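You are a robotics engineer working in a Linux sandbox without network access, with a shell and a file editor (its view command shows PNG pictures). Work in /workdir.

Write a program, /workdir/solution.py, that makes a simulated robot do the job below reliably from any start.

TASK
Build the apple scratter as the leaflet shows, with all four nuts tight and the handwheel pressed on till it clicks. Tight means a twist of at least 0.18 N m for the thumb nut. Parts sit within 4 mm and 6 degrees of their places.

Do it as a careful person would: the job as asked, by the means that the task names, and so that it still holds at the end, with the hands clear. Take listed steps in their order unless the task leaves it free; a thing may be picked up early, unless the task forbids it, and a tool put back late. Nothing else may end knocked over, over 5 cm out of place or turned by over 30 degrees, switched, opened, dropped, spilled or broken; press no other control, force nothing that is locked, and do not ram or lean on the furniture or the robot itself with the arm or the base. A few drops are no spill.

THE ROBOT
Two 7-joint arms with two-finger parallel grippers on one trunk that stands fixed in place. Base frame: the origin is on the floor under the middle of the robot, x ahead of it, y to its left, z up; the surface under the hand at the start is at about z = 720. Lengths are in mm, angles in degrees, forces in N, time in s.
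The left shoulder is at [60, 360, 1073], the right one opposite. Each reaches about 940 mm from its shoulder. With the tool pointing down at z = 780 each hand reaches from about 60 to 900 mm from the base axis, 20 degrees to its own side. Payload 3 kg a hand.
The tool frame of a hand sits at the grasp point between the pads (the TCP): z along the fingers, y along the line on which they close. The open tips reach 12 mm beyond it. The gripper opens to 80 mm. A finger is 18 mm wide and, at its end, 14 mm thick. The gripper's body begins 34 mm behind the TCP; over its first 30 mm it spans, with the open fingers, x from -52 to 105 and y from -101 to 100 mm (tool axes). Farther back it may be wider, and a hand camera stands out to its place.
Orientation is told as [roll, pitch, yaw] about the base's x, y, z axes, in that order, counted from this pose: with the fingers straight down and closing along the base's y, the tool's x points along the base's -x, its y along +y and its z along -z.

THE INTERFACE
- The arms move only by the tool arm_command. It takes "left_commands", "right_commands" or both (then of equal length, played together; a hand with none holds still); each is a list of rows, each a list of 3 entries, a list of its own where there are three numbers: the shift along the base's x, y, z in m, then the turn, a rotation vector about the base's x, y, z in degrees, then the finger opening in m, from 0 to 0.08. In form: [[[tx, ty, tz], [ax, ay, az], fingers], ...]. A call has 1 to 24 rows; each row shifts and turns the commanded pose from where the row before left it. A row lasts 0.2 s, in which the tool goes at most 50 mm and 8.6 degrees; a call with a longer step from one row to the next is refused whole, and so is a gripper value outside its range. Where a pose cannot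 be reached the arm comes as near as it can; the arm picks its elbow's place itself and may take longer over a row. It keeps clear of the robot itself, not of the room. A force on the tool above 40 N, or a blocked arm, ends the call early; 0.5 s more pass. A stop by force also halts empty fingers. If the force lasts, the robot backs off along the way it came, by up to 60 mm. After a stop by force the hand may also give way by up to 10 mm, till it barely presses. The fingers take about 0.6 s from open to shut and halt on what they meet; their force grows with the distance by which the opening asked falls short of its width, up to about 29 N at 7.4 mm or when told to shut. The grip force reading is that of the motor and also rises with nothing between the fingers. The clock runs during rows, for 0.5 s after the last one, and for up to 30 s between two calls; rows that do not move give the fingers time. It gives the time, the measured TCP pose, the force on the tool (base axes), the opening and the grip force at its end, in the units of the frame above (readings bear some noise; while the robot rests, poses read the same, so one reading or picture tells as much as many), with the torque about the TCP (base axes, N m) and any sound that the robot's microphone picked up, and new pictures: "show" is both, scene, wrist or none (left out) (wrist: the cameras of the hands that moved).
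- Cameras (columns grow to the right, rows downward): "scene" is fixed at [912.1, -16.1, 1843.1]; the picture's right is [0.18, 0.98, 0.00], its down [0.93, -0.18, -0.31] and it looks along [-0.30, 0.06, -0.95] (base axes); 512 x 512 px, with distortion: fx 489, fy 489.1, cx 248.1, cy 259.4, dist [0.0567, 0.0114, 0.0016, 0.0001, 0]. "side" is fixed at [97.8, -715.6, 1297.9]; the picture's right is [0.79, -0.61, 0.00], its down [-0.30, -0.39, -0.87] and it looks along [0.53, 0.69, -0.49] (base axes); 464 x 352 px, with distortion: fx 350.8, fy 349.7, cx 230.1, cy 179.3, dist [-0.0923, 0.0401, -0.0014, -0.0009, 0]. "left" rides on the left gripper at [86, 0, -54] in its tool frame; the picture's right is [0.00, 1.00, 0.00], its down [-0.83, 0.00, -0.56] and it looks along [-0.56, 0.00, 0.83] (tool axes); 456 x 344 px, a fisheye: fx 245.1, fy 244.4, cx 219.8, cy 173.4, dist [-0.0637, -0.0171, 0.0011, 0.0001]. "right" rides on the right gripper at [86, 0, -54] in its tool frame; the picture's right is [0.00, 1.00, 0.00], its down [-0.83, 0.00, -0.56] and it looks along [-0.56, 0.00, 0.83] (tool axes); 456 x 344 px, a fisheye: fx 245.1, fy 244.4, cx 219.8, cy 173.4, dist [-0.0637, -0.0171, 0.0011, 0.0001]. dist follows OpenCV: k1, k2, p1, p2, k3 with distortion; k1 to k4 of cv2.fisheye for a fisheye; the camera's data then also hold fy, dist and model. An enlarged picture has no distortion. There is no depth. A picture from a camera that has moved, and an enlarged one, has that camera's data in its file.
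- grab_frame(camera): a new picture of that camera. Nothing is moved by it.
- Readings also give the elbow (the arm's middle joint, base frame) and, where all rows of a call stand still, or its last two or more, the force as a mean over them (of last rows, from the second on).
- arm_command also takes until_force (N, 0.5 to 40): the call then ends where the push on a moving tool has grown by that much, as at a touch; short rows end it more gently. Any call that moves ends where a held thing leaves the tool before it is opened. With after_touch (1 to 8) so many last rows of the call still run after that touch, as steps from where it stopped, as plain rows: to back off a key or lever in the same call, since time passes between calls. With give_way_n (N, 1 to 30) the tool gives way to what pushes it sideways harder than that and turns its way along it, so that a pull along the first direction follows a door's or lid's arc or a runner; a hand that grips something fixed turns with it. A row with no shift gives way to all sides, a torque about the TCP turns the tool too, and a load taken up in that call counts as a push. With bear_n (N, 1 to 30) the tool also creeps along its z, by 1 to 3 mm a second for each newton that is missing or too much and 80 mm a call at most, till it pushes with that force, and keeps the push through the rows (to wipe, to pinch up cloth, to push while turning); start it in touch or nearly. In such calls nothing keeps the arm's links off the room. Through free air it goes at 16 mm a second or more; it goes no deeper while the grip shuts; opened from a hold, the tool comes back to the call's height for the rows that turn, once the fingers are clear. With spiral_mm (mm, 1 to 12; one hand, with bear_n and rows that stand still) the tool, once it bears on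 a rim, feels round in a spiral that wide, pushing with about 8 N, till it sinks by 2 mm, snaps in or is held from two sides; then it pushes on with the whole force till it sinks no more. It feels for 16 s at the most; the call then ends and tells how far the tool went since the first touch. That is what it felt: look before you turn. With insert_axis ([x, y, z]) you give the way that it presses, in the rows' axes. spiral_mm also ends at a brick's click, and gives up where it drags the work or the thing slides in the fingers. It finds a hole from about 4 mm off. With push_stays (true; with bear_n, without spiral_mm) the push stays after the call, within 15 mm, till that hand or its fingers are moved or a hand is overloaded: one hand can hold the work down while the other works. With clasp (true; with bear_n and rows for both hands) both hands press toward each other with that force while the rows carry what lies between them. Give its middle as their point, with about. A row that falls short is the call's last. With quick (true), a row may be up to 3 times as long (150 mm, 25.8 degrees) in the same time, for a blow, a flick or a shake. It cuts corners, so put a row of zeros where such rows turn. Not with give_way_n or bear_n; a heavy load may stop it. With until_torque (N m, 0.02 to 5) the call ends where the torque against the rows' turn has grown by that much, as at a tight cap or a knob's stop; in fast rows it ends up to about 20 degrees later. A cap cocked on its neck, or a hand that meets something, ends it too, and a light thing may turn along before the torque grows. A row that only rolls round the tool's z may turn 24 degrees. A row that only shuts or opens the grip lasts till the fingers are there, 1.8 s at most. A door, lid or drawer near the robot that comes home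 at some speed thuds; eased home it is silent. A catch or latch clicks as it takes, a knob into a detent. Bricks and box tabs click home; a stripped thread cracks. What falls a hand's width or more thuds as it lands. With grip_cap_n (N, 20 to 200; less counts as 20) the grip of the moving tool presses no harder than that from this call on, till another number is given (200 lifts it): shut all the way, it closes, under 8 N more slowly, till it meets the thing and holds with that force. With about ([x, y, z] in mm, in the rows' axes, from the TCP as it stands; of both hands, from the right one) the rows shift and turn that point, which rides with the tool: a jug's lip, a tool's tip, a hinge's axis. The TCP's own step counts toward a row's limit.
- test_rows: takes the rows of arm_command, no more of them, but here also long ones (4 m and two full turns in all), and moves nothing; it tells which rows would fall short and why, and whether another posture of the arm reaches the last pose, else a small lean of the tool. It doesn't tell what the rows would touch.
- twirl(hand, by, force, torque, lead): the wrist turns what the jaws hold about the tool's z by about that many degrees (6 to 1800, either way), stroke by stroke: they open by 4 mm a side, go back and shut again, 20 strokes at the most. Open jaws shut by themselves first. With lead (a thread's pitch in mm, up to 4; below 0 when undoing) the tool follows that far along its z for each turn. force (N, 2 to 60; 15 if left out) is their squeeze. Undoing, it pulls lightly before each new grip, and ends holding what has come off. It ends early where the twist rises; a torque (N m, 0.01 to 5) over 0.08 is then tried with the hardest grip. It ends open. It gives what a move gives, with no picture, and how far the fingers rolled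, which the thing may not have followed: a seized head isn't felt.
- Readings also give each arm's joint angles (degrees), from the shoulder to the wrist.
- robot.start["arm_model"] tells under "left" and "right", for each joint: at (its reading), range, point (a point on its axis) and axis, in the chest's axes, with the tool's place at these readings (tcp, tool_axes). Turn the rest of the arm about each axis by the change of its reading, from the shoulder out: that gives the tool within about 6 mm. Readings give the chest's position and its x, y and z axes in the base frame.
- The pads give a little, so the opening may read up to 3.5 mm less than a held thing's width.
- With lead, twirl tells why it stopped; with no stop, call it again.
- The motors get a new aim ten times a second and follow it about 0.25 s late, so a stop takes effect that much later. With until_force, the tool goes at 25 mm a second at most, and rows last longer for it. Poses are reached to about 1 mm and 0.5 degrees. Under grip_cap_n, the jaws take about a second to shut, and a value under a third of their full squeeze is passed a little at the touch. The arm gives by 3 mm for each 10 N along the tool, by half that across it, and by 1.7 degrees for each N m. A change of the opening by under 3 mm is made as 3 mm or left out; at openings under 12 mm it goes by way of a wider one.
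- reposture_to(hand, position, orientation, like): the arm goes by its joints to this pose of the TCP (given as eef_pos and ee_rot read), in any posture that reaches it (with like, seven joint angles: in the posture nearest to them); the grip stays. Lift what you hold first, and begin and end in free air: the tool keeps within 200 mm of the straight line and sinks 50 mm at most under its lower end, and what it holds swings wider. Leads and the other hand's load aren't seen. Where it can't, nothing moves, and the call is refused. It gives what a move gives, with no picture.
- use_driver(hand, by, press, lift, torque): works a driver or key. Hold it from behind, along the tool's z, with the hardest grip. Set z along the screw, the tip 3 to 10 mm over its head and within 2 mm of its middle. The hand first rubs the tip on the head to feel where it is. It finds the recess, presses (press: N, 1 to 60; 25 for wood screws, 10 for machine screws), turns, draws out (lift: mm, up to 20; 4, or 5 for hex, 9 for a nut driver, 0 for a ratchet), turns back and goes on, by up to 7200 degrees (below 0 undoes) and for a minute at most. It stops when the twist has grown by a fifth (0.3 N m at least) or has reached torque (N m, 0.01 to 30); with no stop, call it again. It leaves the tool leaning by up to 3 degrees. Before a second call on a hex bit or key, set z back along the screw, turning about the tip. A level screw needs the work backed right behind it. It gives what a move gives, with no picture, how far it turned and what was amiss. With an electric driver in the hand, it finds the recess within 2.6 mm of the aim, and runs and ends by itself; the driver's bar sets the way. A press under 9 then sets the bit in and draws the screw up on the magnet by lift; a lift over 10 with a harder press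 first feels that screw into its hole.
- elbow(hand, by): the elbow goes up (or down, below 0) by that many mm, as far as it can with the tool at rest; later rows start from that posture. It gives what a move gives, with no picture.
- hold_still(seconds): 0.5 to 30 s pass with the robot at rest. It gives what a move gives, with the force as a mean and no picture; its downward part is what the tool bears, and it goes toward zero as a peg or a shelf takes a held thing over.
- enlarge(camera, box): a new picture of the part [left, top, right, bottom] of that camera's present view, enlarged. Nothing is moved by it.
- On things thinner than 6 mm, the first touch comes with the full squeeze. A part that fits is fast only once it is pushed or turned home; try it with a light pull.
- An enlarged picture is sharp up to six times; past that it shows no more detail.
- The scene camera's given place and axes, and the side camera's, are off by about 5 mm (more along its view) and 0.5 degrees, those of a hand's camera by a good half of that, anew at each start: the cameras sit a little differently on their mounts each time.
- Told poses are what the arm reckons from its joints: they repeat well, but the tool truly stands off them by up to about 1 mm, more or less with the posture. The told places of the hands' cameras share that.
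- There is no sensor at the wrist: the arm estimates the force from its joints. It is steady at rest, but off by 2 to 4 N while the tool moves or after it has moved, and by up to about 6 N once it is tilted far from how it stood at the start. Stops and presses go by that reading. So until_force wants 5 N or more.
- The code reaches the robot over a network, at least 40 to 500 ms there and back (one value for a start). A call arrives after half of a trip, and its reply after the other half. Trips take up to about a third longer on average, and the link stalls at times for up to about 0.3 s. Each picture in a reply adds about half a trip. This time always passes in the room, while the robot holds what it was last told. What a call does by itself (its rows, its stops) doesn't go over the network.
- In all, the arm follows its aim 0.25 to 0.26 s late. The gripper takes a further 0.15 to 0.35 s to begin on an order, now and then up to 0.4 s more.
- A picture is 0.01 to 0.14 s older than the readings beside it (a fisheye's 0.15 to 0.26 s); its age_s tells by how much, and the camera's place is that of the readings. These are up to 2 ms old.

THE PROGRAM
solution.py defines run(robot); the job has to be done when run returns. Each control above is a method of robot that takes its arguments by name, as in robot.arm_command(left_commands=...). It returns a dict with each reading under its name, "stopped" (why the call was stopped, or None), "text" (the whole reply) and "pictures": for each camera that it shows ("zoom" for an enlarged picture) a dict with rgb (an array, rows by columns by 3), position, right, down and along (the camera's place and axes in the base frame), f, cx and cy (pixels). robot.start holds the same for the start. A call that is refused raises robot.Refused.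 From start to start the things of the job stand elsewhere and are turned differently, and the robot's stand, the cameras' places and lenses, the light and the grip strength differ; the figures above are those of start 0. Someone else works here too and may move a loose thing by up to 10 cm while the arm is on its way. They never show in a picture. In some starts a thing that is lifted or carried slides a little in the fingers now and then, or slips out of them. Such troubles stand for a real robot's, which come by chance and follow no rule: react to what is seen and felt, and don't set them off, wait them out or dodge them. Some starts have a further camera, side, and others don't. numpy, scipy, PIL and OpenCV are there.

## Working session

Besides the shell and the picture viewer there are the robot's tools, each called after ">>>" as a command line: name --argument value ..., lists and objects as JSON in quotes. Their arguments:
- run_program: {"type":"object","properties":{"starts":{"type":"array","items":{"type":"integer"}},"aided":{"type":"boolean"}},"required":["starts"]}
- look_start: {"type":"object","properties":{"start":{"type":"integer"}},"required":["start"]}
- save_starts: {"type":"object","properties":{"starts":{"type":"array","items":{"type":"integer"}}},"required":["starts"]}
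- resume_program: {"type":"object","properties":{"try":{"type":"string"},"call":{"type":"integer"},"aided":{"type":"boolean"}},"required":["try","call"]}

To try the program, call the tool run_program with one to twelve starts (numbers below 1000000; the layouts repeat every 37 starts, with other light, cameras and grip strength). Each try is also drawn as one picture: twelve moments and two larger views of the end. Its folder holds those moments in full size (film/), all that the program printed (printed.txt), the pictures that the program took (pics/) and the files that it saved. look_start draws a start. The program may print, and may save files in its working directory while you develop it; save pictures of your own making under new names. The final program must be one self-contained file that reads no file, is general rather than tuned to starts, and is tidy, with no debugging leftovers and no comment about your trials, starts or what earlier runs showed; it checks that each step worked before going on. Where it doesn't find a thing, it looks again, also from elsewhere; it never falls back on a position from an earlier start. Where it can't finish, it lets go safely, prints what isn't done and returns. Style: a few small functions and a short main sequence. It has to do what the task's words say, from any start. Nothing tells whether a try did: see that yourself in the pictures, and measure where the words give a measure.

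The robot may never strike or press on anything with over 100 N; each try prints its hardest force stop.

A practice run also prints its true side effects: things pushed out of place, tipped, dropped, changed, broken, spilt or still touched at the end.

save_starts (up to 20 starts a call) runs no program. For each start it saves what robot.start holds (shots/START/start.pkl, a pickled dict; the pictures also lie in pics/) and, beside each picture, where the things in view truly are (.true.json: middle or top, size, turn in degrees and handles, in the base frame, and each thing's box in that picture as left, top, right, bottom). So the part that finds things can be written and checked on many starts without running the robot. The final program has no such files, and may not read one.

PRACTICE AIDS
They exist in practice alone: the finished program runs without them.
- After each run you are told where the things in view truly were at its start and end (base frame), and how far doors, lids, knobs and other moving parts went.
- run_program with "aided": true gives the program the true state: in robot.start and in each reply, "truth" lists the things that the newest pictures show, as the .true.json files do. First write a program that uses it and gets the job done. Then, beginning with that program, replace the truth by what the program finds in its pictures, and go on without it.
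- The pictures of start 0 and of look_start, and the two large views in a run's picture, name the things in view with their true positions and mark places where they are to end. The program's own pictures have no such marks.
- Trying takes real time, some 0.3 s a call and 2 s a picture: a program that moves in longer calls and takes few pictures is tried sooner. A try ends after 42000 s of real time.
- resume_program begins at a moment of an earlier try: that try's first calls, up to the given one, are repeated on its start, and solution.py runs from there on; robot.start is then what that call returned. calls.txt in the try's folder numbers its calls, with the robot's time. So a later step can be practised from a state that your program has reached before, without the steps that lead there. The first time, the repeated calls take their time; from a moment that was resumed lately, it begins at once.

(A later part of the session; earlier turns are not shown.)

>>> run_program --starts '[15,33,26,14,1,2,9,22]' --aided true

```text
start 15: the program crashed; ended at 320 s after 171 calls; force stops 3, the hardest at 40 N; side effects: sc drum on the floor; sc nut2 on the floor; picture: runs/023_start15/film.png
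truly, at the start (base frame, mm): scratter base middle [667.0, 72.0, 801.0], turned -94.0 degrees; pulp dish middle [524.0, 436.0, 735.0], turned 93.0 degrees; oak cheek middle [655.0, 199.0, 770.0], turned -95.0 degrees; top rail middle [711.0, -63.0, 731.0], turned -87.0 degrees; bronze bush middle [448.0, 2.0, 733.0], turned -166.0 degrees; oak cheek middle [645.0, 255.0, 770.0], turned 90.0 degrees; top rail middle [507.0, -203.0, 731.0], turned 148.0 degrees; bronze bush middle [465.0, -70.0, 733.0], turned -34.0 degrees; breast board middle [650.0, 350.0, 768.0], turned 0.0 degrees; breast board middle [650.0, 310.0, 768.0], turned 0.0 degrees; studded drum middle [841.0, 259.0, 758.0], turned 180.0 degrees; green hopper middle [686.0, -286.0, 751.0], turned -20.0 degrees; thumb nut middle [874.0, 43.0, 731.0], turned -82.0 degrees; thumb nut middle [796.0, -111.0, 731.0], turned -164.0 degrees; thumb nut middle [729.0, -134.0, 731.0], turned -44.0 degrees; thumb nut middle [819.0, -177.0, 731.0], turned -91.0 degrees
truly, at the end (base frame, mm): scratter base middle [667.0, 72.0, 801.0], turned -94.0 degrees; pulp dish middle [524.0, 436.0, 735.0], turned 93.0 degrees; oak cheek middle [416.0, 217.0, 730.0], turned 81.0 degrees; top rail middle [711.0, -63.0, 731.0], turned -87.0 degrees; bronze bush middle [448.0, 2.0, 733.0], turned -166.0 degrees; oak cheek middle [645.0, 255.0, 770.0], turned 90.0 degrees; top rail middle [507.0, -203.0, 731.0], turned 148.0 degrees; bronze bush middle [396.0, -487.0, 733.0], turned -106.0 degrees; breast board middle [650.0, 350.0, 768.0], turned 0.0 degrees; breast board middle [650.0, 310.0, 768.0], turned 0.0 degrees; studded drum middle [282.0, 242.0, 29.0], turned 153.0 degrees; green hopper middle [601.0, -315.0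, 751.0], turned -18.0 degrees; thumb nut middle [874.0, 43.0, 731.0], turned -82.0 degrees; thumb nut middle [796.0, -111.0, 731.0], turned -164.0 degrees; thumb nut middle [1036.0, -401.0, 13.0], turned 120.0 degrees; thumb nut middle [819.0, -177.0, 731.0], turned -91.0 degrees
Traceback (most recent call last):
  File "solution.py", line 1902, in run
    try: _run2(robot)
         ~~~~~^^^^^^^
  File "solution.py", line 1861, in run
    try: _run(robot)
         ~~~~^^^^^^^
  File "solution.py", line 1763, in run
    bench = bench or first_survey(arms)
                     ~~~~~~~~~~~~^^^^^^
  File "solution.py", line 1893, in first_survey
    survey(arms,bench,0)
    ~~~~~~^^^^^^^^^^^^^^
  File "solution.py", line 1821, in w
    try: r=real(*a,**k)
           ~~~~^^^^^^^^
  File "solution.py", line 1348, in survey
    recover(arms, bench, kind, views)
    ~~~~~~~^^^^^^^^^^^^^^^^^^^^^^^^^^
  File "solution.py", line 1326, in recover
    left = guesses(bench, kind, views)
  File "solution.py", line 1825, in w
    if after: after(r,*a,**k)
              ~~~~~^^^^^^^^^^
  File "solution.py", line 1845, in _gs
    _S['bench']=b; _state(); log('GUESSES',kind,' '.join(f'{g.score:.2f}({g.place[0,3]:.0f},{g.place[1,3]:.0f},{g.place[2,3]-TABLE:.0f},{tilt(g.look.rest):.0f})' for g in r[:6]))
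                   ~~~~~~^^
  File "solution.py", line 1830, in _state
    if b: pickle.dump(dict(base=b.base,built=b.built,thread=b.thread,loose=[(p.kind,p.pose) for p in b.loose],fixed=[(p.kind,p.pose) for p in b.fixed],mounts=[a.mount_error.pose for a in arms],shifts=[a.shifts for a in arms],openings=[a.opening for a in arms]),open(f'state_{_S["calls"]}.pkl','wb'))
                                                                                                                                                                                           ^^^^
TypeError: 'NoneType' object is not iterable

start 33: the program crashed; ended at 281 s after 140 calls; force stops 0; side effects: none; picture: runs/023_start33/film.png
truly, at the start (base frame, mm): scratter base middle [686.0, -37.0, 801.0], turned -89.0 degrees; pulp dish middle [576.0, 363.0, 735.0], turned 76.0 degrees; oak cheek middle [679.0, 79.0, 770.0], turned -90.0 degrees; top rail middle [513.0, 42.0, 731.0], turned -171.0 degrees; bronze bush middle [603.0, -392.0, 733.0], turned 138.0 degrees; oak cheek middle [695.0, 132.0, 770.0], turned 85.0 degrees; top rail middle [464.0, -237.0, 731.0], turned -46.0 degrees; bronze bush middle [533.0, -456.0, 733.0], turned 172.0 degrees; breast board middle [650.0, 250.0, 768.0], turned 0.0 degrees; breast board middle [650.0, 210.0, 768.0], turned 0.0 degrees; studded drum middle [841.0, 159.0, 758.0], turned 180.0 degrees; green hopper middle [764.0, -393.0, 751.0], turned 2.0 degrees; thumb nut middle [813.0, -151.0, 731.0], turned -176.0 degrees; thumb nut middle [838.0, -15.0, 731.0], turned 28.0 degrees; thumb nut middle [867.0, -84.0, 731.0], turned -1.0 degrees; thumb nut middle [819.0, -220.0, 731.0], turned -91.0 degrees
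truly, at the end (base frame, mm): scratter base middle [686.0, -37.0, 801.0], turned -89.0 degrees; pulp dish middle [576.0, 363.0, 735.0], turned 76.0 degrees; oak cheek middle [679.0, 79.0, 770.0], turned -90.0 degrees; top rail middle [513.0, 42.0, 731.0], turned -171.0 degrees; bronze bush middle [380.0, -481.0, 736.0], turned -113.0 degrees; oak cheek middle [695.0, 132.0, 770.0], turned 85.0 degrees; top rail middle [464.0, -237.0, 731.0], turned -46.0 degrees; bronze bush middle [533.0, -456.0, 733.0], turned 172.0 degrees; breast board middle [402.0, 471.0, 724.0], turned 19.0 degrees; breast board middle [650.0, 210.0, 768.0], turned 0.0 degrees; studded drum middle [841.0, 159.0, 758.0], turned 180.0 degrees; green hopper middle [764.0, -393.0, 751.0], turned 2.0 degrees; thumb nut middle [813.0, -151.0, 731.0], turned -176.0 degrees; thumb nut middle [838.0, -15.0, 731.0], turned 28.0 degrees; thumb nut middle [867.0, -84.0, 731.0], turned -1.0 degrees; thumb nut middle [293.0, -544.0, 733.0], turned 1.0 degrees
Traceback (most recent call last):
  File "solution.py", line 1902, in run
    try: _run2(robot)
         ~~~~~^^^^^^^
  File "solution.py", line 1861, in run
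    try: _run(robot)
         ~~~~^^^^^^^
  File "solution.py", line 1763, in run
    bench = bench or first_survey(arms)
                     ~~~~~~~~~~~~^^^^^^
  File "solution.py", line 1893, in first_survey
    survey(arms,bench,0)
    ~~~~~~^^^^^^^^^^^^^^
  File "solution.py", line 1821, in w
    try: r=real(*a,**k)
           ~~~~^^^^^^^^
  File "solution.py", line 1348, in survey
    recover(arms, bench, kind, views)
    ~~~~~~~^^^^^^^^^^^^^^^^^^^^^^^^^^
  File "solution.py", line 1326, in recover
    left = guesses(bench, kind, views)
  File "solution.py", line 1825, in w
    if after: after(r,*a,**k)
              ~~~~~^^^^^^^^^^
  File "solution.py", line 1845, in _gs
    _S['bench']=b; _state(); log('GUESSES',kind,' '.join(f'{g.score:.2f}({g.place[0,3]:.0f},{g.place[1,3]:.0f},{g.place[2,3]-TABLE:.0f},{tilt(g.look.rest):.0f})' for g in r[:6]))
                   ~~~~~~^^
  File "solution.py", line 1830, in _state
    if b: pickle.dump(dict(base=b.base,built=b.built,thread=b.thread,loose=[(p.kind,p.pose) for p in b.loose],fixed=[(p.kind,p.pose) for p in b.fixed],mounts=[a.mount_error.pose for a in arms],shifts=[a.shifts for a in arms],openings=[a.opening for a in arms]),open(f'state_{_S["calls"]}.pkl','wb'))
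                                                                                                                                                                                           ^^^^
TypeError: 'NoneType' object is not iterable

start 26: the program crashed; ended at 245 s after 119 calls; force stops 3, the hardest at 48 N; side effects: none; picture: runs/023_start26/film.png
truly, at the start (base frame, mm): scratter base middle [683.0, -38.0, 801.0], turned -91.0 degrees; pulp dish middle [401.0, 179.0, 735.0], turned 74.0 degrees; oak cheek middle [593.0, 86.0, 770.0], turned -97.0 degrees; top rail middle [704.0, -164.0, 731.0], turned 88.0 degrees; bronze bush middle [797.0, -229.0, 733.0], turned -161.0 degrees; oak cheek middle [648.0, 164.0, 770.0], turned 92.0 degrees; top rail middle [528.0, -183.0, 731.0], turned 178.0 degrees; bronze bush middle [465.0, -457.0, 733.0], turned -134.0 degrees; breast board middle [650.0, 250.0, 768.0], turned 0.0 degrees; breast board middle [650.0, 210.0, 768.0], turned 0.0 degrees; studded drum middle [841.0, 159.0, 758.0], turned 180.0 degrees; green hopper middle [692.0, -376.0, 751.0], turned 14.0 degrees; thumb nut middle [834.0, -25.0, 731.0], turned 92.0 degrees; thumb nut middle [829.0, -163.0, 731.0], turned -3.0 degrees; thumb nut middle [914.0, 249.0, 731.0], turned 76.0 degrees; thumb nut middle [520.0, 25.0, 731.0], turned -68.0 degrees
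truly, at the end (base frame, mm): scratter base middle [683.0, -38.0, 801.0], turned -91.0 degrees; pulp dish middle [401.0, 179.0, 735.0], turned 74.0 degrees; oak cheek middle [593.0, 86.0, 770.0], turned -97.0 degrees; top rail middle [704.0, -164.0, 731.0], turned 88.0 degrees; bronze bush middle [797.0, -229.0, 733.0], turned -161.0 degrees; oak cheek middle [648.0, 164.0, 770.0], turned 92.0 degrees; top rail middle [528.0, -183.0, 731.0], turned 178.0 degrees; bronze bush middle [397.0, -487.0, 733.0], turned -108.0 degrees; breast board middle [399.0, 358.0, 724.0], turned 2.0 degrees; breast board middle [650.0, 210.0, 768.0], turned 0.0 degrees; studded drum middle [841.0, 159.0, 758.0], turned 180.0 degrees; green hopper middle [692.0, -376.0, 751.0], turned 14.0 degrees; thumb nut middle [834.0, -25.0, 731.0], turned 92.0 degrees; thumb nut middle [829.0, -163.0, 731.0], turned -3.0 degrees; thumb nut middle [914.0, 249.0, 731.0], turned 76.0 degrees; thumb nut middle [520.0, 25.0, 731.0], turned -68.0 degrees
Traceback (most recent call last):
  File "solution.py", line 1902, in run
    try: _run2(robot)
         ~~~~~^^^^^^^
  File "solution.py", line 1861, in run
    try: _run(robot)
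         ~~~~^^^^^^^
  File "solution.py", line 1763, in run
    bench = bench or first_survey(arms)
                     ~~~~~~~~~~~~^^^^^^
  File "solution.py", line 1893, in first_survey
    survey(arms,bench,0)
    ~~~~~~^^^^^^^^^^^^^^
  File "solution.py", line 1821, in w
    try: r=real(*a,**k)
           ~~~~^^^^^^^^
  File "solution.py", line 1348, in survey
    recover(arms, bench, kind, views)
    ~~~~~~~^^^^^^^^^^^^^^^^^^^^^^^^^^
  File "solution.py", line 1326, in recover
    left = guesses(bench, kind, views)
  File "solution.py", line 1825, in w
    if after: after(r,*a,**k)
              ~~~~~^^^^^^^^^^
  File "solution.py", line 1845, in _gs
    _S['bench']=b; _state(); log('GUESSES',kind,' '.join(f'{g.score:.2f}({g.place[0,3]:.0f},{g.place[1,3]:.0f},{g.place[2,3]-TABLE:.0f},{tilt(g.look.rest):.0f})' for g in r[:6]))
                   ~~~~~~^^
  File "solution.py", line 1830, in _state
    if b: pickle.dump(dict(base=b.base,built=b.built,thread=b.thread,loose=[(p.kind,p.pose) for p in b.loose],fixed=[(p.kind,p.pose) for p in b.fixed],mounts=[a.mount_error.pose for a in arms],shifts=[a.shifts for a in arms],openings=[a.opening for a in arms]),open(f'state_{_S["calls"]}.pkl','wb'))
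                                                                                                                                                                                           ^^^^
TypeError: 'NoneType' object is not iterable

start 14: the program crashed; ended at 273 s after 154 calls; force stops 0; side effects: none; picture: runs/023_start14/film.png
truly, at the start (base frame, mm): scratter base middle [597.0, 52.0, 801.0], turned -88.0 degrees; pulp dish middle [642.0, 506.0, 735.0], turned 4.0 degrees; oak cheek middle [612.0, 203.0, 770.0], turned -89.0 degrees; top rail middle [686.0, -73.0, 731.0], turned -82.0 degrees; bronze bush middle [455.0, -237.0, 733.0], turned 40.0 degrees; oak cheek middle [675.0, 250.0, 770.0], turned 88.0 degrees; top rail middle [502.0, -142.0, 731.0], turned 88.0 degrees; bronze bush middle [850.0, -262.0, 733.0], turned 178.0 degrees; breast board middle [650.0, 350.0, 768.0], turned 0.0 degrees; breast board middle [650.0, 310.0, 768.0], turned 0.0 degrees; studded drum middle [841.0, 259.0, 758.0], turned 180.0 degrees; green hopper middle [663.0, -282.0, 751.0], turned -1.0 degrees; thumb nut middle [743.0, 15.0, 731.0], turned 17.0 degrees; thumb nut middle [770.0, 335.0, 731.0], turned -46.0 degrees; thumb nut middle [812.0, 18.0, 731.0], turned -150.0 degrees; thumb nut middle [864.0, -139.0, 731.0], turned 75.0 degrees
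truly, at the end (base frame, mm): scratter base middle [597.0, 52.0, 801.0], turned -88.0 degrees; pulp dish middle [642.0, 506.0, 735.0], turned 4.0 degrees; oak cheek middle [416.0, 281.0, 730.0], turned -49.0 degrees; top rail middle [686.0, -73.0, 731.0], turned -82.0 degrees; bronze bush middle [406.0, -482.0, 736.0], turned 70.0 degrees; oak cheek middle [675.0, 250.0, 770.0], turned 88.0 degrees; top rail middle [502.0, -142.0, 731.0], turned 88.0 degrees; bronze bush middle [850.0, -262.0, 733.0], turned 178.0 degrees; breast board middle [650.0, 350.0, 768.0], turned 0.0 degrees; breast board middle [650.0, 310.0, 768.0], turned 0.0 degrees; studded drum middle [316.0, 245.0, 748.0], turned 69.0 degrees; green hopper middle [663.0, -282.0, 751.0], turned -1.0 degrees; thumb nut middle [480.0, 178.0, 731.0], turned -79.0 degrees; thumb nut middle [770.0, 335.0, 731.0], turned -46.0 degrees; thumb nut middle [812.0, 18.0, 731.0], turned -150.0 degrees; thumb nut middle [864.0, -139.0, 731.0], turned 75.0 degrees
Traceback (most recent call last):
  File "solution.py", line 1902, in run
    try: _run2(robot)
         ~~~~~^^^^^^^
  File "solution.py", line 1861, in run
    try: _run(robot)
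         ~~~~^^^^^^^
  File "solution.py", line 1763, in run
    bench = bench or first_survey(arms)
                     ~~~~~~~~~~~~^^^^^^
  File "solution.py", line 1893, in first_survey
    survey(arms,bench,0)
    ~~~~~~^^^^^^^^^^^^^^
  File "solution.py", line 1821, in w
    try: r=real(*a,**k)
           ~~~~^^^^^^^^
  File "solution.py", line 1348, in survey
    recover(arms, bench, kind, views)
    ~~~~~~~^^^^^^^^^^^^^^^^^^^^^^^^^^
  File "solution.py", line 1326, in recover
    left = guesses(bench, kind, views)
  File "solution.py", line 1825, in w
    if after: after(r,*a,**k)
              ~~~~~^^^^^^^^^^
  File "solution.py", line 1845, in _gs
    _S['bench']=b; _state(); log('GUESSES',kind,' '.join(f'{g.score:.2f}({g.place[0,3]:.0f},{g.place[1,3]:.0f},{g.place[2,3]-TABLE:.0f},{tilt(g.look.rest):.0f})' for g in r[:6]))
                   ~~~~~~^^
  File "solution.py", line 1830, in _state
    if b: pickle.dump(dict(base=b.base,built=b.built,thread=b.thread,loose=[(p.kind,p.pose) for p in b.loose],fixed=[(p.kind,p.pose) for p in b.fixed],mounts=[a.mount_error.pose for a in arms],shifts=[a.shifts for a in arms],openings=[a.opening for a in arms]),open(f'state_{_S["calls"]}.pkl','wb'))
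                                                                                                                                                                                           ^^^^
TypeError: 'NoneType' object is not iterable

start 1: the program crashed; ended at 297 s after 164 calls; force stops 0; side effects: none; picture: runs/023_start1/film.png
truly, at the start (base frame, mm): scratter base middle [550.0, 1.0, 801.0], turned -78.0 degrees; pulp dish middle [655.0, 433.0, 735.0], turned -121.0 degrees; oak cheek middle [555.0, 154.0, 770.0], turned -93.0 degrees; top rail middle [546.0, -150.0, 731.0], turned -90.0 degrees; bronze bush middle [355.0, -71.0, 733.0], turned -122.0 degrees; oak cheek middle [575.0, 206.0, 770.0], turned 92.0 degrees; top rail middle [628.0, -227.0, 731.0], turned -94.0 degrees; bronze bush middle [486.0, -286.0, 733.0], turned -120.0 degrees; breast board middle [550.0, 300.0, 768.0], turned 0.0 degrees; breast board middle [550.0, 260.0, 768.0], turned 0.0 degrees; studded drum middle [741.0, 209.0, 758.0], turned 180.0 degrees; green hopper middle [525.0, -425.0, 751.0], turned 89.0 degrees; thumb nut middle [721.0, -57.0, 731.0], turned -161.0 degrees; thumb nut middle [849.0, 239.0, 731.0], turned -64.0 degrees; thumb nut middle [589.0, -292.0, 731.0], turned -79.0 degrees; thumb nut middle [794.0, -46.0, 731.0], turned -93.0 degrees
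truly, at the end (base frame, mm): scratter base middle [550.0, 1.0, 801.0], turned -78.0 degrees; pulp dish middle [655.0, 433.0, 735.0], turned -121.0 degrees; oak cheek middle [555.0, 154.0, 770.0], turned -93.0 degrees; top rail middle [546.0, -150.0, 731.0], turned -90.0 degrees; bronze bush middle [427.0, 478.0, 733.0], turned -151.0 degrees; oak cheek middle [358.0, 516.0, 730.0], turned -17.0 degrees; top rail middle [628.0, -227.0, 731.0], turned -94.0 degrees; bronze bush middle [486.0, -286.0, 733.0], turned -120.0 degrees; breast board middle [396.0, 466.0, 749.0], turned 24.0 degrees; breast board middle [550.0, 260.0, 768.0], turned 0.0 degrees; studded drum middle [741.0, 209.0, 758.0], turned -180.0 degrees; green hopper middle [525.0, -425.0, 751.0], turned 89.0 degrees; thumb nut middle [721.0, -57.0, 731.0], turned -161.0 degrees; thumb nut middle [849.0, 239.0, 731.0], turned -64.0 degrees; thumb nut middle [698.0, -666.0, 731.0], turned -40.0 degrees; thumb nut middle [794.0, -46.0, 731.0], turned -93.0 degrees
Traceback (most recent call last):
  File "solution.py", line 1902, in run
    try: _run2(robot)
         ~~~~~^^^^^^^
  File "solution.py", line 1861, in run
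    try: _run(robot)
         ~~~~^^^^^^^
  File "solution.py", line 1763, in run
    bench = bench or first_survey(arms)
                     ~~~~~~~~~~~~^^^^^^
  File "solution.py", line 1893, in first_survey
    survey(arms,bench,0)
    ~~~~~~^^^^^^^^^^^^^^
  File "solution.py", line 1821, in w
    try: r=real(*a,**k)
           ~~~~^^^^^^^^
  File "solution.py", line 1348, in survey
    recover(arms, bench, kind, views)
    ~~~~~~~^^^^^^^^^^^^^^^^^^^^^^^^^^
  File "solution.py", line 1326, in recover
    left = guesses(bench, kind, views)
  File "solution.py", line 1825, in w
    if after: after(r,*a,**k)
              ~~~~~^^^^^^^^^^
  File "solution.py", line 1845, in _gs
    _S['bench']=b; _state(); log('GUESSES',kind,' '.join(f'{g.score:.2f}({g.place[0,3]:.0f},{g.place[1,3]:.0f},{g.place[2,3]-TABLE:.0f},{tilt(g.look.rest):.0f})' for g in r[:6]))
                   ~~~~~~^^
  File "solution.py", line 1830, in _state
    if b: pickle.dump(dict(base=b.base,built=b.built,thread=b.thread,loose=[(p.kind,p.pose) for p in b.loose],fixed=[(p.kind,p.pose) for p in b.fixed],mounts=[a.mount_error.pose for a in arms],shifts=[a.shifts for a in arms],openings=[a.opening for a in arms]),open(f'state_{_S["calls"]}.pkl','wb'))
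                                                                                                                                                                                           ^^^^
TypeError: 'NoneType' object is not iterable

start 2: the program crashed; ended at 273 s after 138 calls; force stops 0; side effects: none; picture: runs/023_start2/film.png
truly, at the start (base frame, mm): scratter base middle [517.0, 21.0, 801.0], turned -95.0 degrees; pulp dish middle [468.0, 455.0, 735.0], turned -83.0 degrees; oak cheek middle [559.0, 154.0, 770.0], turned -90.0 degrees; top rail middle [568.0, -203.0, 731.0], turned -64.0 degrees; bronze bush middle [492.0, -286.0, 733.0], turned -104.0 degrees; oak cheek middle [575.0, 200.0, 770.0], turned 88.0 degrees; top rail middle [370.0, -251.0, 731.0], turned 165.0 degrees; bronze bush middle [523.0, -108.0, 733.0], turned -20.0 degrees; breast board middle [550.0, 300.0, 768.0], turned 0.0 degrees; breast board middle [550.0, 260.0, 768.0], turned 0.0 degrees; studded drum middle [741.0, 209.0, 758.0], turned 180.0 degrees; green hopper middle [613.0, -434.0, 751.0], turned -12.0 degrees; thumb nut middle [718.0, -159.0, 731.0], turned 180.0 degrees; thumb nut middle [659.0, 289.0, 731.0], turned 56.0 degrees; thumb nut middle [736.0, 13.0, 731.0], turned -16.0 degrees; thumb nut middle [754.0, -71.0, 731.0], turned 29.0 degrees
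truly, at the end (base frame, mm): scratter base middle [517.0, 21.0, 801.0], turned -95.0 degrees; pulp dish middle [468.0, 455.0, 735.0], turned -83.0 degrees; oak cheek middle [559.0, 154.0, 770.0], turned -90.0 degrees; top rail middle [354.0, -408.0, 730.0], turned -141.0 degrees; bronze bush middle [492.0, -286.0, 733.0], turned -104.0 degrees; oak cheek middle [575.0, 200.0, 770.0], turned 88.0 degrees; top rail middle [370.0, -251.0, 731.0], turned 165.0 degrees; bronze bush middle [395.0, -478.0, 736.0], turned -109.0 degrees; breast board middle [550.0, 300.0, 768.0], turned 0.0 degrees; breast board middle [550.0, 260.0, 768.0], turned 0.0 degrees; studded drum middle [741.0, 209.0, 758.0], turned 180.0 degrees; green hopper middle [613.0, -434.0, 751.0], turned -12.0 degrees; thumb nut middle [718.0, -159.0, 731.0], turned 180.0 degrees; thumb nut middle [659.0, 289.0, 731.0], turned 56.0 degrees; thumb nut middle [792.0, 568.0, 733.0], turned -59.0 degrees; thumb nut middle [754.0, -71.0, 731.0], turned 29.0 degrees
Traceback (most recent call last):
  File "solution.py", line 1902, in run
    try: _run2(robot)
         ~~~~~^^^^^^^
  File "solution.py", line 1861, in run
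    try: _run(robot)
         ~~~~^^^^^^^
  File "solution.py", line 1763, in run
    bench = bench or first_survey(arms)
                     ~~~~~~~~~~~~^^^^^^
  File "solution.py", line 1893, in first_survey
    survey(arms,bench,0)
    ~~~~~~^^^^^^^^^^^^^^
  File "solution.py", line 1821, in w
    try: r=real(*a,**k)
           ~~~~^^^^^^^^
  File "solution.py", line 1348, in survey
    recover(arms, bench, kind, views)
    ~~~~~~~^^^^^^^^^^^^^^^^^^^^^^^^^^
  File "solution.py", line 1326, in recover
    left = guesses(bench, kind, views)
  File "solution.py", line 1825, in w
    if after: after(r,*a,**k)
              ~~~~~^^^^^^^^^^
  File "solution.py", line 1845, in _gs
    _S['bench']=b; _state(); log('GUESSES',kind,' '.join(f'{g.score:.2f}({g.place[0,3]:.0f},{g.place[1,3]:.0f},{g.place[2,3]-TABLE:.0f},{tilt(g.look.rest):.0f})' for g in r[:6]))
                   ~~~~~~^^
  File "solution.py", line 1830, in _state
    if b: pickle.dump(dict(base=b.base,built=b.built,thread=b.thread,loose=[(p.kind,p.pose) for p in b.loose],fixed=[(p.kind,p.pose) for p in b.fixed],mounts=[a.mount_error.pose for a in arms],shifts=[a.shifts for a in arms],openings=[a.opening for a in arms]),open(f'state_{_S["calls"]}.pkl','wb'))
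                                                                                                                                                                                           ^^^^
TypeError: 'NoneType' object is not iterable

start 9: the program crashed; ended at 241 s after 134 calls; force stops 0; side effects: none; picture: runs/023_start9/film.png
truly, at the start (base frame, mm): scratter base middle [577.0, 115.0, 801.0], turned -91.0 degrees; pulp dish middle [383.0, 473.0, 735.0], turned 180.0 degrees; oak cheek middle [593.0, 242.0, 770.0], turned -94.0 degrees; top rail middle [687.0, -31.0, 731.0], turned -105.0 degrees; bronze bush middle [406.0, 187.0, 733.0], turned -85.0 degrees; oak cheek middle [571.0, 294.0, 770.0], turned 94.0 degrees; top rail middle [469.0, -189.0, 731.0], turned -163.0 degrees; bronze bush middle [626.0, -175.0, 733.0], turned -129.0 degrees; breast board middle [550.0, 400.0, 768.0], turned 0.0 degrees; breast board middle [550.0, 360.0, 768.0], turned 0.0 degrees; studded drum middle [741.0, 309.0, 758.0], turned 180.0 degrees; green hopper middle [659.0, -365.0, 751.0], turned 89.0 degrees; thumb nut middle [720.0, -123.0, 731.0], turned 144.0 degrees; thumb nut middle [804.0, 174.0, 731.0], turned -118.0 degrees; thumb nut middle [543.0, -95.0, 731.0], turned 131.0 degrees; thumb nut middle [555.0, -23.0, 731.0], turned 75.0 degrees
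truly, at the end (base frame, mm): scratter base middle [577.0, 115.0, 801.0], turned -91.0 degrees; pulp dish middle [383.0, 473.0, 735.0], turned 180.0 degrees; oak cheek middle [593.0, 242.0, 770.0], turned -94.0 degrees; top rail middle [687.0, -31.0, 731.0], turned -105.0 degrees; bronze bush middle [699.0, 490.0, 736.0], turned -170.0 degrees; oak cheek middle [571.0, 294.0, 770.0], turned 94.0 degrees; top rail middle [469.0, -189.0, 731.0], turned -163.0 degrees; bronze bush middle [626.0, -175.0, 733.0], turned -129.0 degrees; breast board middle [708.0, 530.0, 742.0], turned -1.0 degrees; breast board middle [550.0, 360.0, 768.0], turned 0.0 degrees; studded drum middle [741.0, 309.0, 758.0], turned 180.0 degrees; green hopper middle [659.0, -365.0, 751.0], turned 89.0 degrees; thumb nut middle [720.0, -123.0, 731.0], turned 144.0 degrees; thumb nut middle [804.0, 174.0, 731.0], turned -118.0 degrees; thumb nut middle [635.0, 572.0, 733.0], turned 113.0 degrees; thumb nut middle [555.0, -23.0, 731.0], turned 75.0 degrees
Traceback (most recent call last):
  File "solution.py", line 1902, in run
    try: _run2(robot)
         ~~~~~^^^^^^^
  File "solution.py", line 1861, in run
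    try: _run(robot)
         ~~~~^^^^^^^
  File "solution.py", line 1763, in run
    bench = bench or first_survey(arms)
                     ~~~~~~~~~~~~^^^^^^
  File "solution.py", line 1893, in first_survey
    survey(arms,bench,0)
    ~~~~~~^^^^^^^^^^^^^^
  File "solution.py", line 1821, in w
    try: r=real(*a,**k)
           ~~~~^^^^^^^^
  File "solution.py", line 1348, in survey
    recover(arms, bench, kind, views)
    ~~~~~~~^^^^^^^^^^^^^^^^^^^^^^^^^^
  File "solution.py", line 1326, in recover
    left = guesses(bench, kind, views)
  File "solution.py", line 1825, in w
    if after: after(r,*a,**k)
              ~~~~~^^^^^^^^^^
  File "solution.py", line 1845, in _gs
    _S['bench']=b; _state(); log('GUESSES',kind,' '.join(f'{g.score:.2f}({g.place[0,3]:.0f},{g.place[1,3]:.0f},{g.place[2,3]-TABLE:.0f},{tilt(g.look.rest):.0f})' for g in r[:6]))
                   ~~~~~~^^
  File "solution.py", line 1830, in _state
    if b: pickle.dump(dict(base=b.base,built=b.built,thread=b.thread,loose=[(p.kind,p.pose) for p in b.loose],fixed=[(p.kind,p.pose) for p in b.fixed],mounts=[a.mount_error.pose for a in arms],shifts=[a.shifts for a in arms],openings=[a.opening for a in arms]),open(f'state_{_S["calls"]}.pkl','wb'))
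                                                                                                                                                                                           ^^^^
TypeError: 'NoneType' object is not iterable

start 22: the program crashed; ended at 343 s after 157 calls; force stops 0; side effects: sc board0 is still touched; picture: runs/023_start22/film.png
truly, at the start (base frame, mm): scratter base middle [537.0, -54.0, 801.0], turned -86.0 degrees; pulp dish middle [404.0, 329.0, 735.0], turned -61.0 degrees; oak cheek middle [584.0, 67.0, 770.0], turned -92.0 degrees; top rail middle [355.0, 52.0, 731.0], turned 23.0 degrees; bronze bush middle [338.0, -227.0, 733.0], turned -38.0 degrees; oak cheek middle [536.0, 137.0, 770.0], turned 108.0 degrees; top rail middle [565.0, -241.0, 731.0], turned -88.0 degrees; bronze bush middle [544.0, -292.0, 733.0], turned -14.0 degrees; breast board middle [550.0, 250.0, 768.0], turned 0.0 degrees; breast board middle [550.0, 210.0, 768.0], turned 0.0 degrees; studded drum middle [741.0, 159.0, 758.0], turned 180.0 degrees; green hopper middle [596.0, -445.0, 751.0], turned 35.0 degrees; thumb nut middle [888.0, 217.0, 731.0], turned -5.0 degrees; thumb nut middle [658.0, 234.0, 731.0], turned 48.0 degrees; thumb nut middle [809.0, -23.0, 731.0], turned -92.0 degrees; thumb nut middle [690.0, -103.0, 731.0], turned 93.0 degrees
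truly, at the end (base frame, mm): scratter base middle [537.0, -54.0, 801.0], turned -86.0 degrees; pulp dish middle [404.0, 329.0, 735.0], turned -61.0 degrees; oak cheek middle [584.0, 67.0, 770.0], turned -92.0 degrees; top rail middle [355.0, 52.0, 731.0], turned 23.0 degrees; bronze bush middle [338.0, -227.0, 733.0], turned -38.0 degrees; oak cheek middle [536.0, 137.0, 770.0], turned 108.0 degrees; top rail middle [354.0, -304.0, 730.0], turned -163.0 degrees; bronze bush middle [401.0, -476.0, 736.0], turned -19.0 degrees; breast board middle [575.0, 466.0, 782.0], turned 78.0 degrees; breast board middle [550.0, 210.0, 768.0], turned 0.0 degrees; studded drum middle [741.0, 159.0, 758.0], turned 180.0 degrees; green hopper middle [596.0, -445.0, 751.0], turned 35.0 degrees; thumb nut middle [888.0, 217.0, 731.0], turned -5.0 degrees; thumb nut middle [658.0, 234.0, 731.0], turned 48.0 degrees; thumb nut middle [809.0, -23.0, 731.0], turned -92.0 degrees; thumb nut middle [445.0, -438.0, 732.0], turned 28.0 degrees
Traceback (most recent call last):
  File "solution.py", line 1821, in w
    try: r=real(*a,**k)
           ~~~~^^^^^^^^
  File "solution.py", line 1417, in travel
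    arm.must_go(goal, pace=router.pace, rest=3)
    ~~~~~~~~~~~^^^^^^^^^^^^^^^^^^^^^^^^^^^^^^^^
  File "solution.py", line 804, in must_go
    raise Trouble(f'the {self.name} hand falls short')
<run_path>.Trouble: the left hand falls short

During handling of the above exception, another exception occurred:

Traceback (most recent call last):
  File "solution.py", line 1902, in run
    try: _run2(robot)
         ~~~~~^^^^^^^
  File "solution.py", line 1861, in run
    try: _run(robot)
         ~~~~^^^^^^^
  File "solution.py", line 1763, in run
    bench = bench or first_survey(arms)
                     ~~~~~~~~~~~~^^^^^^
  File "solution.py", line 1891, in first_survey
    try: sabotage(arms,bench,*job)
         ~~~~~~~~^^^^^^^^^^^^^^^^^
  File "solution.py", line 1882, in sabotage
    travel(arm,bench,tool); log('   drop from',show(arm.tool@arm.load.grip)); arm.fingers(80); arm.load=None
    ~~~~~~^^^^^^^^^^^^^^^^
  File "solution.py", line 1823, in w
    if not getattr(e,'seen',0): e.seen=1; log('TROUBLE in',name,e); _state()
                                                                    ~~~~~~^^
  File "solution.py", line 1830, in _state
    if b: pickle.dump(dict(base=b.base,built=b.built,thread=b.thread,loose=[(p.kind,p.pose) for p in b.loose],fixed=[(p.kind,p.pose) for p in b.fixed],mounts=[a.mount_error.pose for a in arms],shifts=[a.shifts for a in arms],openings=[a.opening for a in arms]),open(f'state_{_S["calls"]}.pkl','wb'))
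                                                                                                                                                                                           ^^^^
TypeError: 'NoneType' object is not iterable
```

```bash
cd /workdir; ls dev runs | head -80; wc -l dev/*.py; cat build.sh; cat dev/xlog.py dev/xdrop.py
```

```text
dev:
a_geo.py
b_shape.py
c_parts.py
d_edge.py
dv.py
e2.py
e3.py
e4.py
e_find.py
f_arm.py
g_plan.py
h_look.py
h_route.py
i_act.py
j_main.py
ortho.py
x1.py
x2.py
x2a.py
x3.py
x4.py
x5.py
xdbg.py
xdrop.py
xlib.py
xlog.py
xtruth.py

runs:
003_start1
004_start1
005_start1
006_start1
007_start1
008_start1
009_start1
010_start1
011_start1
012_start1
013_start1
014_start1
015_start1
016_start1
017_start0
017_start11
017_start16
017_start22
018_start1
018_start14
018_start15
018_start2
018_start26
018_start3
018_start33
018_start4
018_start5
018_start6
018_start7
018_start9
019_start0
020_start1
020_start16
021_start1
022_start37
022_start40
022_start41
022_start43
022_start44
022_start45
022_start48
022_start50
022_start51
022_start53
022_start57
022_start60
023_start1
023_start14
023_start15
023_start2
    76 dev/a_geo.py
   120 dev/b_shape.py
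   135 dev/c_parts.py
   191 dev/d_edge.py
    34 dev/dv.py
    27 dev/e2.py
    35 dev/e3.py
    29 dev/e4.py
   143 dev/e_find.py
   181 dev/f_arm.py
   338 dev/g_plan.py
   166 dev/h_look.py
    67 dev/h_route.py
   288 dev/i_act.py
    69 dev/j_main.py
    28 dev/ortho.py
    73 dev/x1.py
    68 dev/x2.py
    14 dev/x2a.py
    27 dev/x3.py
    22 dev/x4.py
    20 dev/x5.py
    29 dev/xdbg.py
    40 dev/xdrop.py
    58 dev/xlib.py
    89 dev/xlog.py
    32 dev/xtruth.py
  2399 total
#!/bin/bash
# build.sh [extra files]: concatenates the modules
cd /workdir; cat dev/[a-w]_*.py "$@" > solution.py; python3 -m py_compile solution.py


import pickle, time, sys, traceback
import warnings; warnings.simplefilter('ignore')
np.set_printoptions(suppress=True,precision=2,linewidth=220)
_log=open('log.txt','w',buffering=1); _S=dict(n=0,calls=0,t=0,link=None,arms=None,bench=None)
def log(*a): print(f'[{_S["calls"]} {_S["t"]:.0f}s]',*a,file=_log)
def show(m): return '(%.1f %.1f %.1f | %.1f %.1f %.1f)'%(*m[:3,3],*Rotation.from_matrix(m[:3,:3]).as_euler('xyz',degrees=True))
def draw(view,items,others=(),label=''):
    im=(255*(view.rgb[:,:,::-1]/255)**.75).astype(np.uint8).copy()
    for e in gather([view],items,others,2):
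        w=e.nearest(np.zeros(e.count),max(0.4,e.pixel))[1]
        for q,k in zip(view.project(e.points),w):
            cv2.circle(im,(int(q[0]*16),int(q[1]*16)),12,(255,255,0) if k>.4 else (255,0,255),-1,cv2.LINE_AA,4)
    cv2.putText(im,label,(3,14),0,.45,(0,255,255))
    return im
_call=Link.call
def _logged(self,name,**a):
    try: r=_call(self,name,**a)
    except self.robot.Refused as e: log('REFUSED',name,str(e)[:200]); raise
    _S['calls']+=1; _S['t']=r.get('time_s',_S['t'])
    if 'spiral_mm' in a: log('      SPIRAL',r['text'][:400].replace('\n',' '))
    if name not in('enlarge','test_rows') and (r.get('stopped') or r.get('heard')):
        h='left' if 'left_commands' in a or a.get('hand')=='left' else 'right'
        log('     ',name,'in',[f.name for f in traceback.extract_stack()[-5:-1] if f.name not in('send','go','w')][-2:],'STOP',str(r.get('stopped'))[:160],'heard',r.get('heard'),'F',r.get(h+'_force'),'T',r.get(h+'_ft_torque'),'at',r.get(h+'_eef_pos'))
    if name=='test_rows' and 'every row' not in r['text']: log('      test_rows',r['text'][:200])
    return r
Link.call=_logged
_refine=refine
def refine(views,items,others=(),mounts=(),rounds=(1.0,0.5)):
    before=[i.pose.copy() for i in items]
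    _refine(views,items,others,mounts,rounds)
    f=sys._getframe(1); who=f.f_code.co_name
    if who in('fit_turned','best_fit'): return
    if who=='feel':
        if f.f_locals['item'] is f.f_locals['still']: return
        items=[f.f_locals['still'],f.f_locals['slid']]; before=[f.f_locals['tool']]*2; who+=' gap %.1f'%f.f_locals['arm'].read('finger_gap')
    if who=='sight': before=[single(f.f_locals['part'].kind,f.f_locals['part'].pose,FLAT).pose]
    if who=='aim': before=[f.f_locals['bench'].base,before[1]]
    _S['n']+=1
    log(f'   #{_S["n"]} {who}',*[f'{as_step(inv(b)@i.pose)} m={i.match:.2f}/{i.seen:.2f}' for b,i in zip(before,items)],*[as_step(m.pose) for m in mounts])
    if len(views)==1: cv2.imwrite(f'd{_S["n"]:03d}.jpg',draw(views[0],items[-1:] if who.startswith('feel') else items,others,f'{_S["n"]} {who}'),[1,88])
def _wrap(name,before=None,after=None):
    real=globals()[name]
    def w(*a,**k):
        if before: before(*a,**k)
        try: r=real(*a,**k)
        except Trouble as e:
            if not getattr(e,'seen',0): e.seen=1; log('TROUBLE in',name,e); _state()
            raise
        if after: after(r,*a,**k)
        return r
    globals()[name]=w
def _state():
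    b,arms=_S['bench'],_S['arms']
    if b: pickle.dump(dict(base=b.base,built=b.built,thread=b.thread,loose=[(p.kind,p.pose) for p in b.loose],fixed=[(p.kind,p.pose) for p in b.fixed],mounts=[a.mount_error.pose for a in arms],shifts=[a.shifts for a in arms],openings=[a.opening for a in arms]),open(f'state_{_S["calls"]}.pkl','wb'))
def _co(arms,bench,m):
    _S.update(arms=arms,bench=bench); _state()
    log(f'{"FIT" if m.seat is not None else "STAGE"} {m.part.kind} {m.arm.name} score {m.score:.1f} from {show(m.part.pose)} tool {show(m.tool@DOWN)} open {m.hold.opening:.0f} l{m.hold.lean:.0f} o{m.hold.aside:.0f} c{m.hold.cant:.0f} t{m.hold.turn} to {show(m.goal)}')
_wrap('carry_out',_co)
_wrap('tighten',lambda arms,b:(_state(),log('TIGHTEN',b.built[-1][1][:2,3],[window(a,b,b.built[-1][1]) for a in arms])))
_wrap('nut_height',after=lambda r,*a:log('      height %.2f'%r))
_wrap('off_seat',after=lambda r,arm,b,seat:log('      off seat',as_step(inv(b.base@seat)@arm.tool@arm.load.grip),'F',arm.read('force')))
_wrap('close_in',after=lambda r,arms,d:log('      close_in',d,[round(float(np.dot(a.read('force'),a.way)),1) for a in arms]))
def _fl(b):
    _S['bench']=b; log('FOUND',b.missing(),'built',len(b.built),'base',show(b.base),' '.join(f'{p.kind}({p.pose[0,3]:.0f},{p.pose[1,3]:.0f},{heading(p.pose):.0f})' for p in b.loose+b.fixed))
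def _keep(views): return [dict(picture={**v.lens,'rgb':np.uint8(v.rgb)},mount=v.mount_error.pose,own=[w for _,w in v.own]) for v in views]
_wrap('first_survey',after=lambda r,arms:_fl(r))
_wrap('survey',after=lambda r,arms,b,k:_fl(b))
def _gs(r,b,kind,views):
    _S['bench']=b; _state(); log('GUESSES',kind,' '.join(f'{g.score:.2f}({g.place[0,3]:.0f},{g.place[1,3]:.0f},{g.place[2,3]-TABLE:.0f},{tilt(g.look.rest):.0f})' for g in r[:6]))
    pickle.dump(_keep(views),open(f'views_{_S["calls"]}.pkl','wb'))
_wrap('guesses',after=_gs)
def _bf(r,b,kind,gs,views):
    log('BEST',kind,show(r.where),'m=%.2f/%.2f'%(r.match,r.seen)); pickle.dump(_keep(views),open(f'close_{_S["calls"]}.pkl','wb'))
    ims=[cv2.resize(draw(v,[r],b.bodies(),kind),(340,340)) for v in views]; cv2.imwrite(f'best_{_S["calls"]}.jpg',np.hstack(ims))
_wrap('best_fit',after=_bf)
_st=Arm.straighten
def _st2(self):
    j=self.read('joint angles')[2]; t=self.tool; _st(self)
    if abs(j)>25 or abs(self.read('joint angles')[2])>10: log('      drift %.0f -> %.0f'%(j,self.read('joint angles')[2]),'z %.0f'%t[2,3],np.round(self.read('joint angles')),self.posture(t).joints.round())
Arm.straighten=_st2
for _n in ('next_move','lay_down','park','travel','pick'): _wrap(_n)
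_run=run
def run(robot):
    t=time.process_time()
    try: _run(robot)
    except Exception: log('CRASH',traceback.format_exc()); raise
    log('END cpu %.0f'%(time.process_time()-t))


STOP_AT=10
def sabotage(arms,bench,kind,roll,pitch):
    options=[]
    for part in [p for p in bench.loose if p.kind==kind]:
        pts=cloud(bench.things(but=part)); options+=[take(a,part,h,pts) for a in arms for h in FITTING[kind]]
    move=max(options,key=by_score)
    if move.score<3: return
    arm=alone(arms,move.arm); log('SABOTAGE',kind,roll,pitch); pick(bench,move._replace(seat=None))
    tree=cKDTree(cloud(bench.things())[:,:2]); best=None
    for xy in SPOTS:
        if xy[0]<400 or abs(xy[1])>480 or arm.side*xy[1]<0: continue
        for yaw in (0,90,-90,180):
            tool=pose(*xy,820,yaw=arm.bearing(xy)+yaw)@pose(roll=roll,pitch=pitch)@DOWN
            gap=min(tree.query(carry(tool@arm.load.grip,arm.load.shape.corners)[:,:2])[0].min(),110)
            if (best is None or gap>best[0]) and freedom(arm,tool)>5: best=gap,tool
    tool=best[1]; tool=raised(tool,Router(arm,bench).least_height(tool)-tool[2,3]-10)
    travel(arm,bench,tool); log('   drop from',show(arm.tool@arm.load.grip)); arm.fingers(80); arm.load=None
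    arm.must_go(pose(*-40*arm.tool[:3,2])@arm.tool); withdraw(arm)
_fs=first_survey
def first_survey(arms):
    bench=_fs(arms); rng=np.random.default_rng(int(abs(bench.base[0,3]*7+bench.base[1,3])))
    big=dict(board=(30,0),cheek=(35,0),rail=(55,0),drum=(0,0))
    jobs=[('nut',0,rng.uniform(55,100)),('bush',rng.choice([0,55]),rng.uniform(55,100))]+[(k,*big[k]) for k in rng.permutation(list(big))[:2]]
    jobs[1]=('bush',55,0) if jobs[1][1] else jobs[1]
    for job in jobs:
        try: sabotage(arms,bench,*job)
        except Trouble as e: log('TROUBLE in sabotage',e); clear_hands(arms,bench)
    survey(arms,bench,0)
    return bench
_nm=next_move
class Enough(BaseException): pass
def next_move(arms,bench):
    if len(bench.built)>=STOP_AT: raise Enough
    return _nm(arms,bench)
_run2=run
def run(robot):
    try: _run2(robot)
    except Enough: print('stopped at',STOP_AT); log('END')
```

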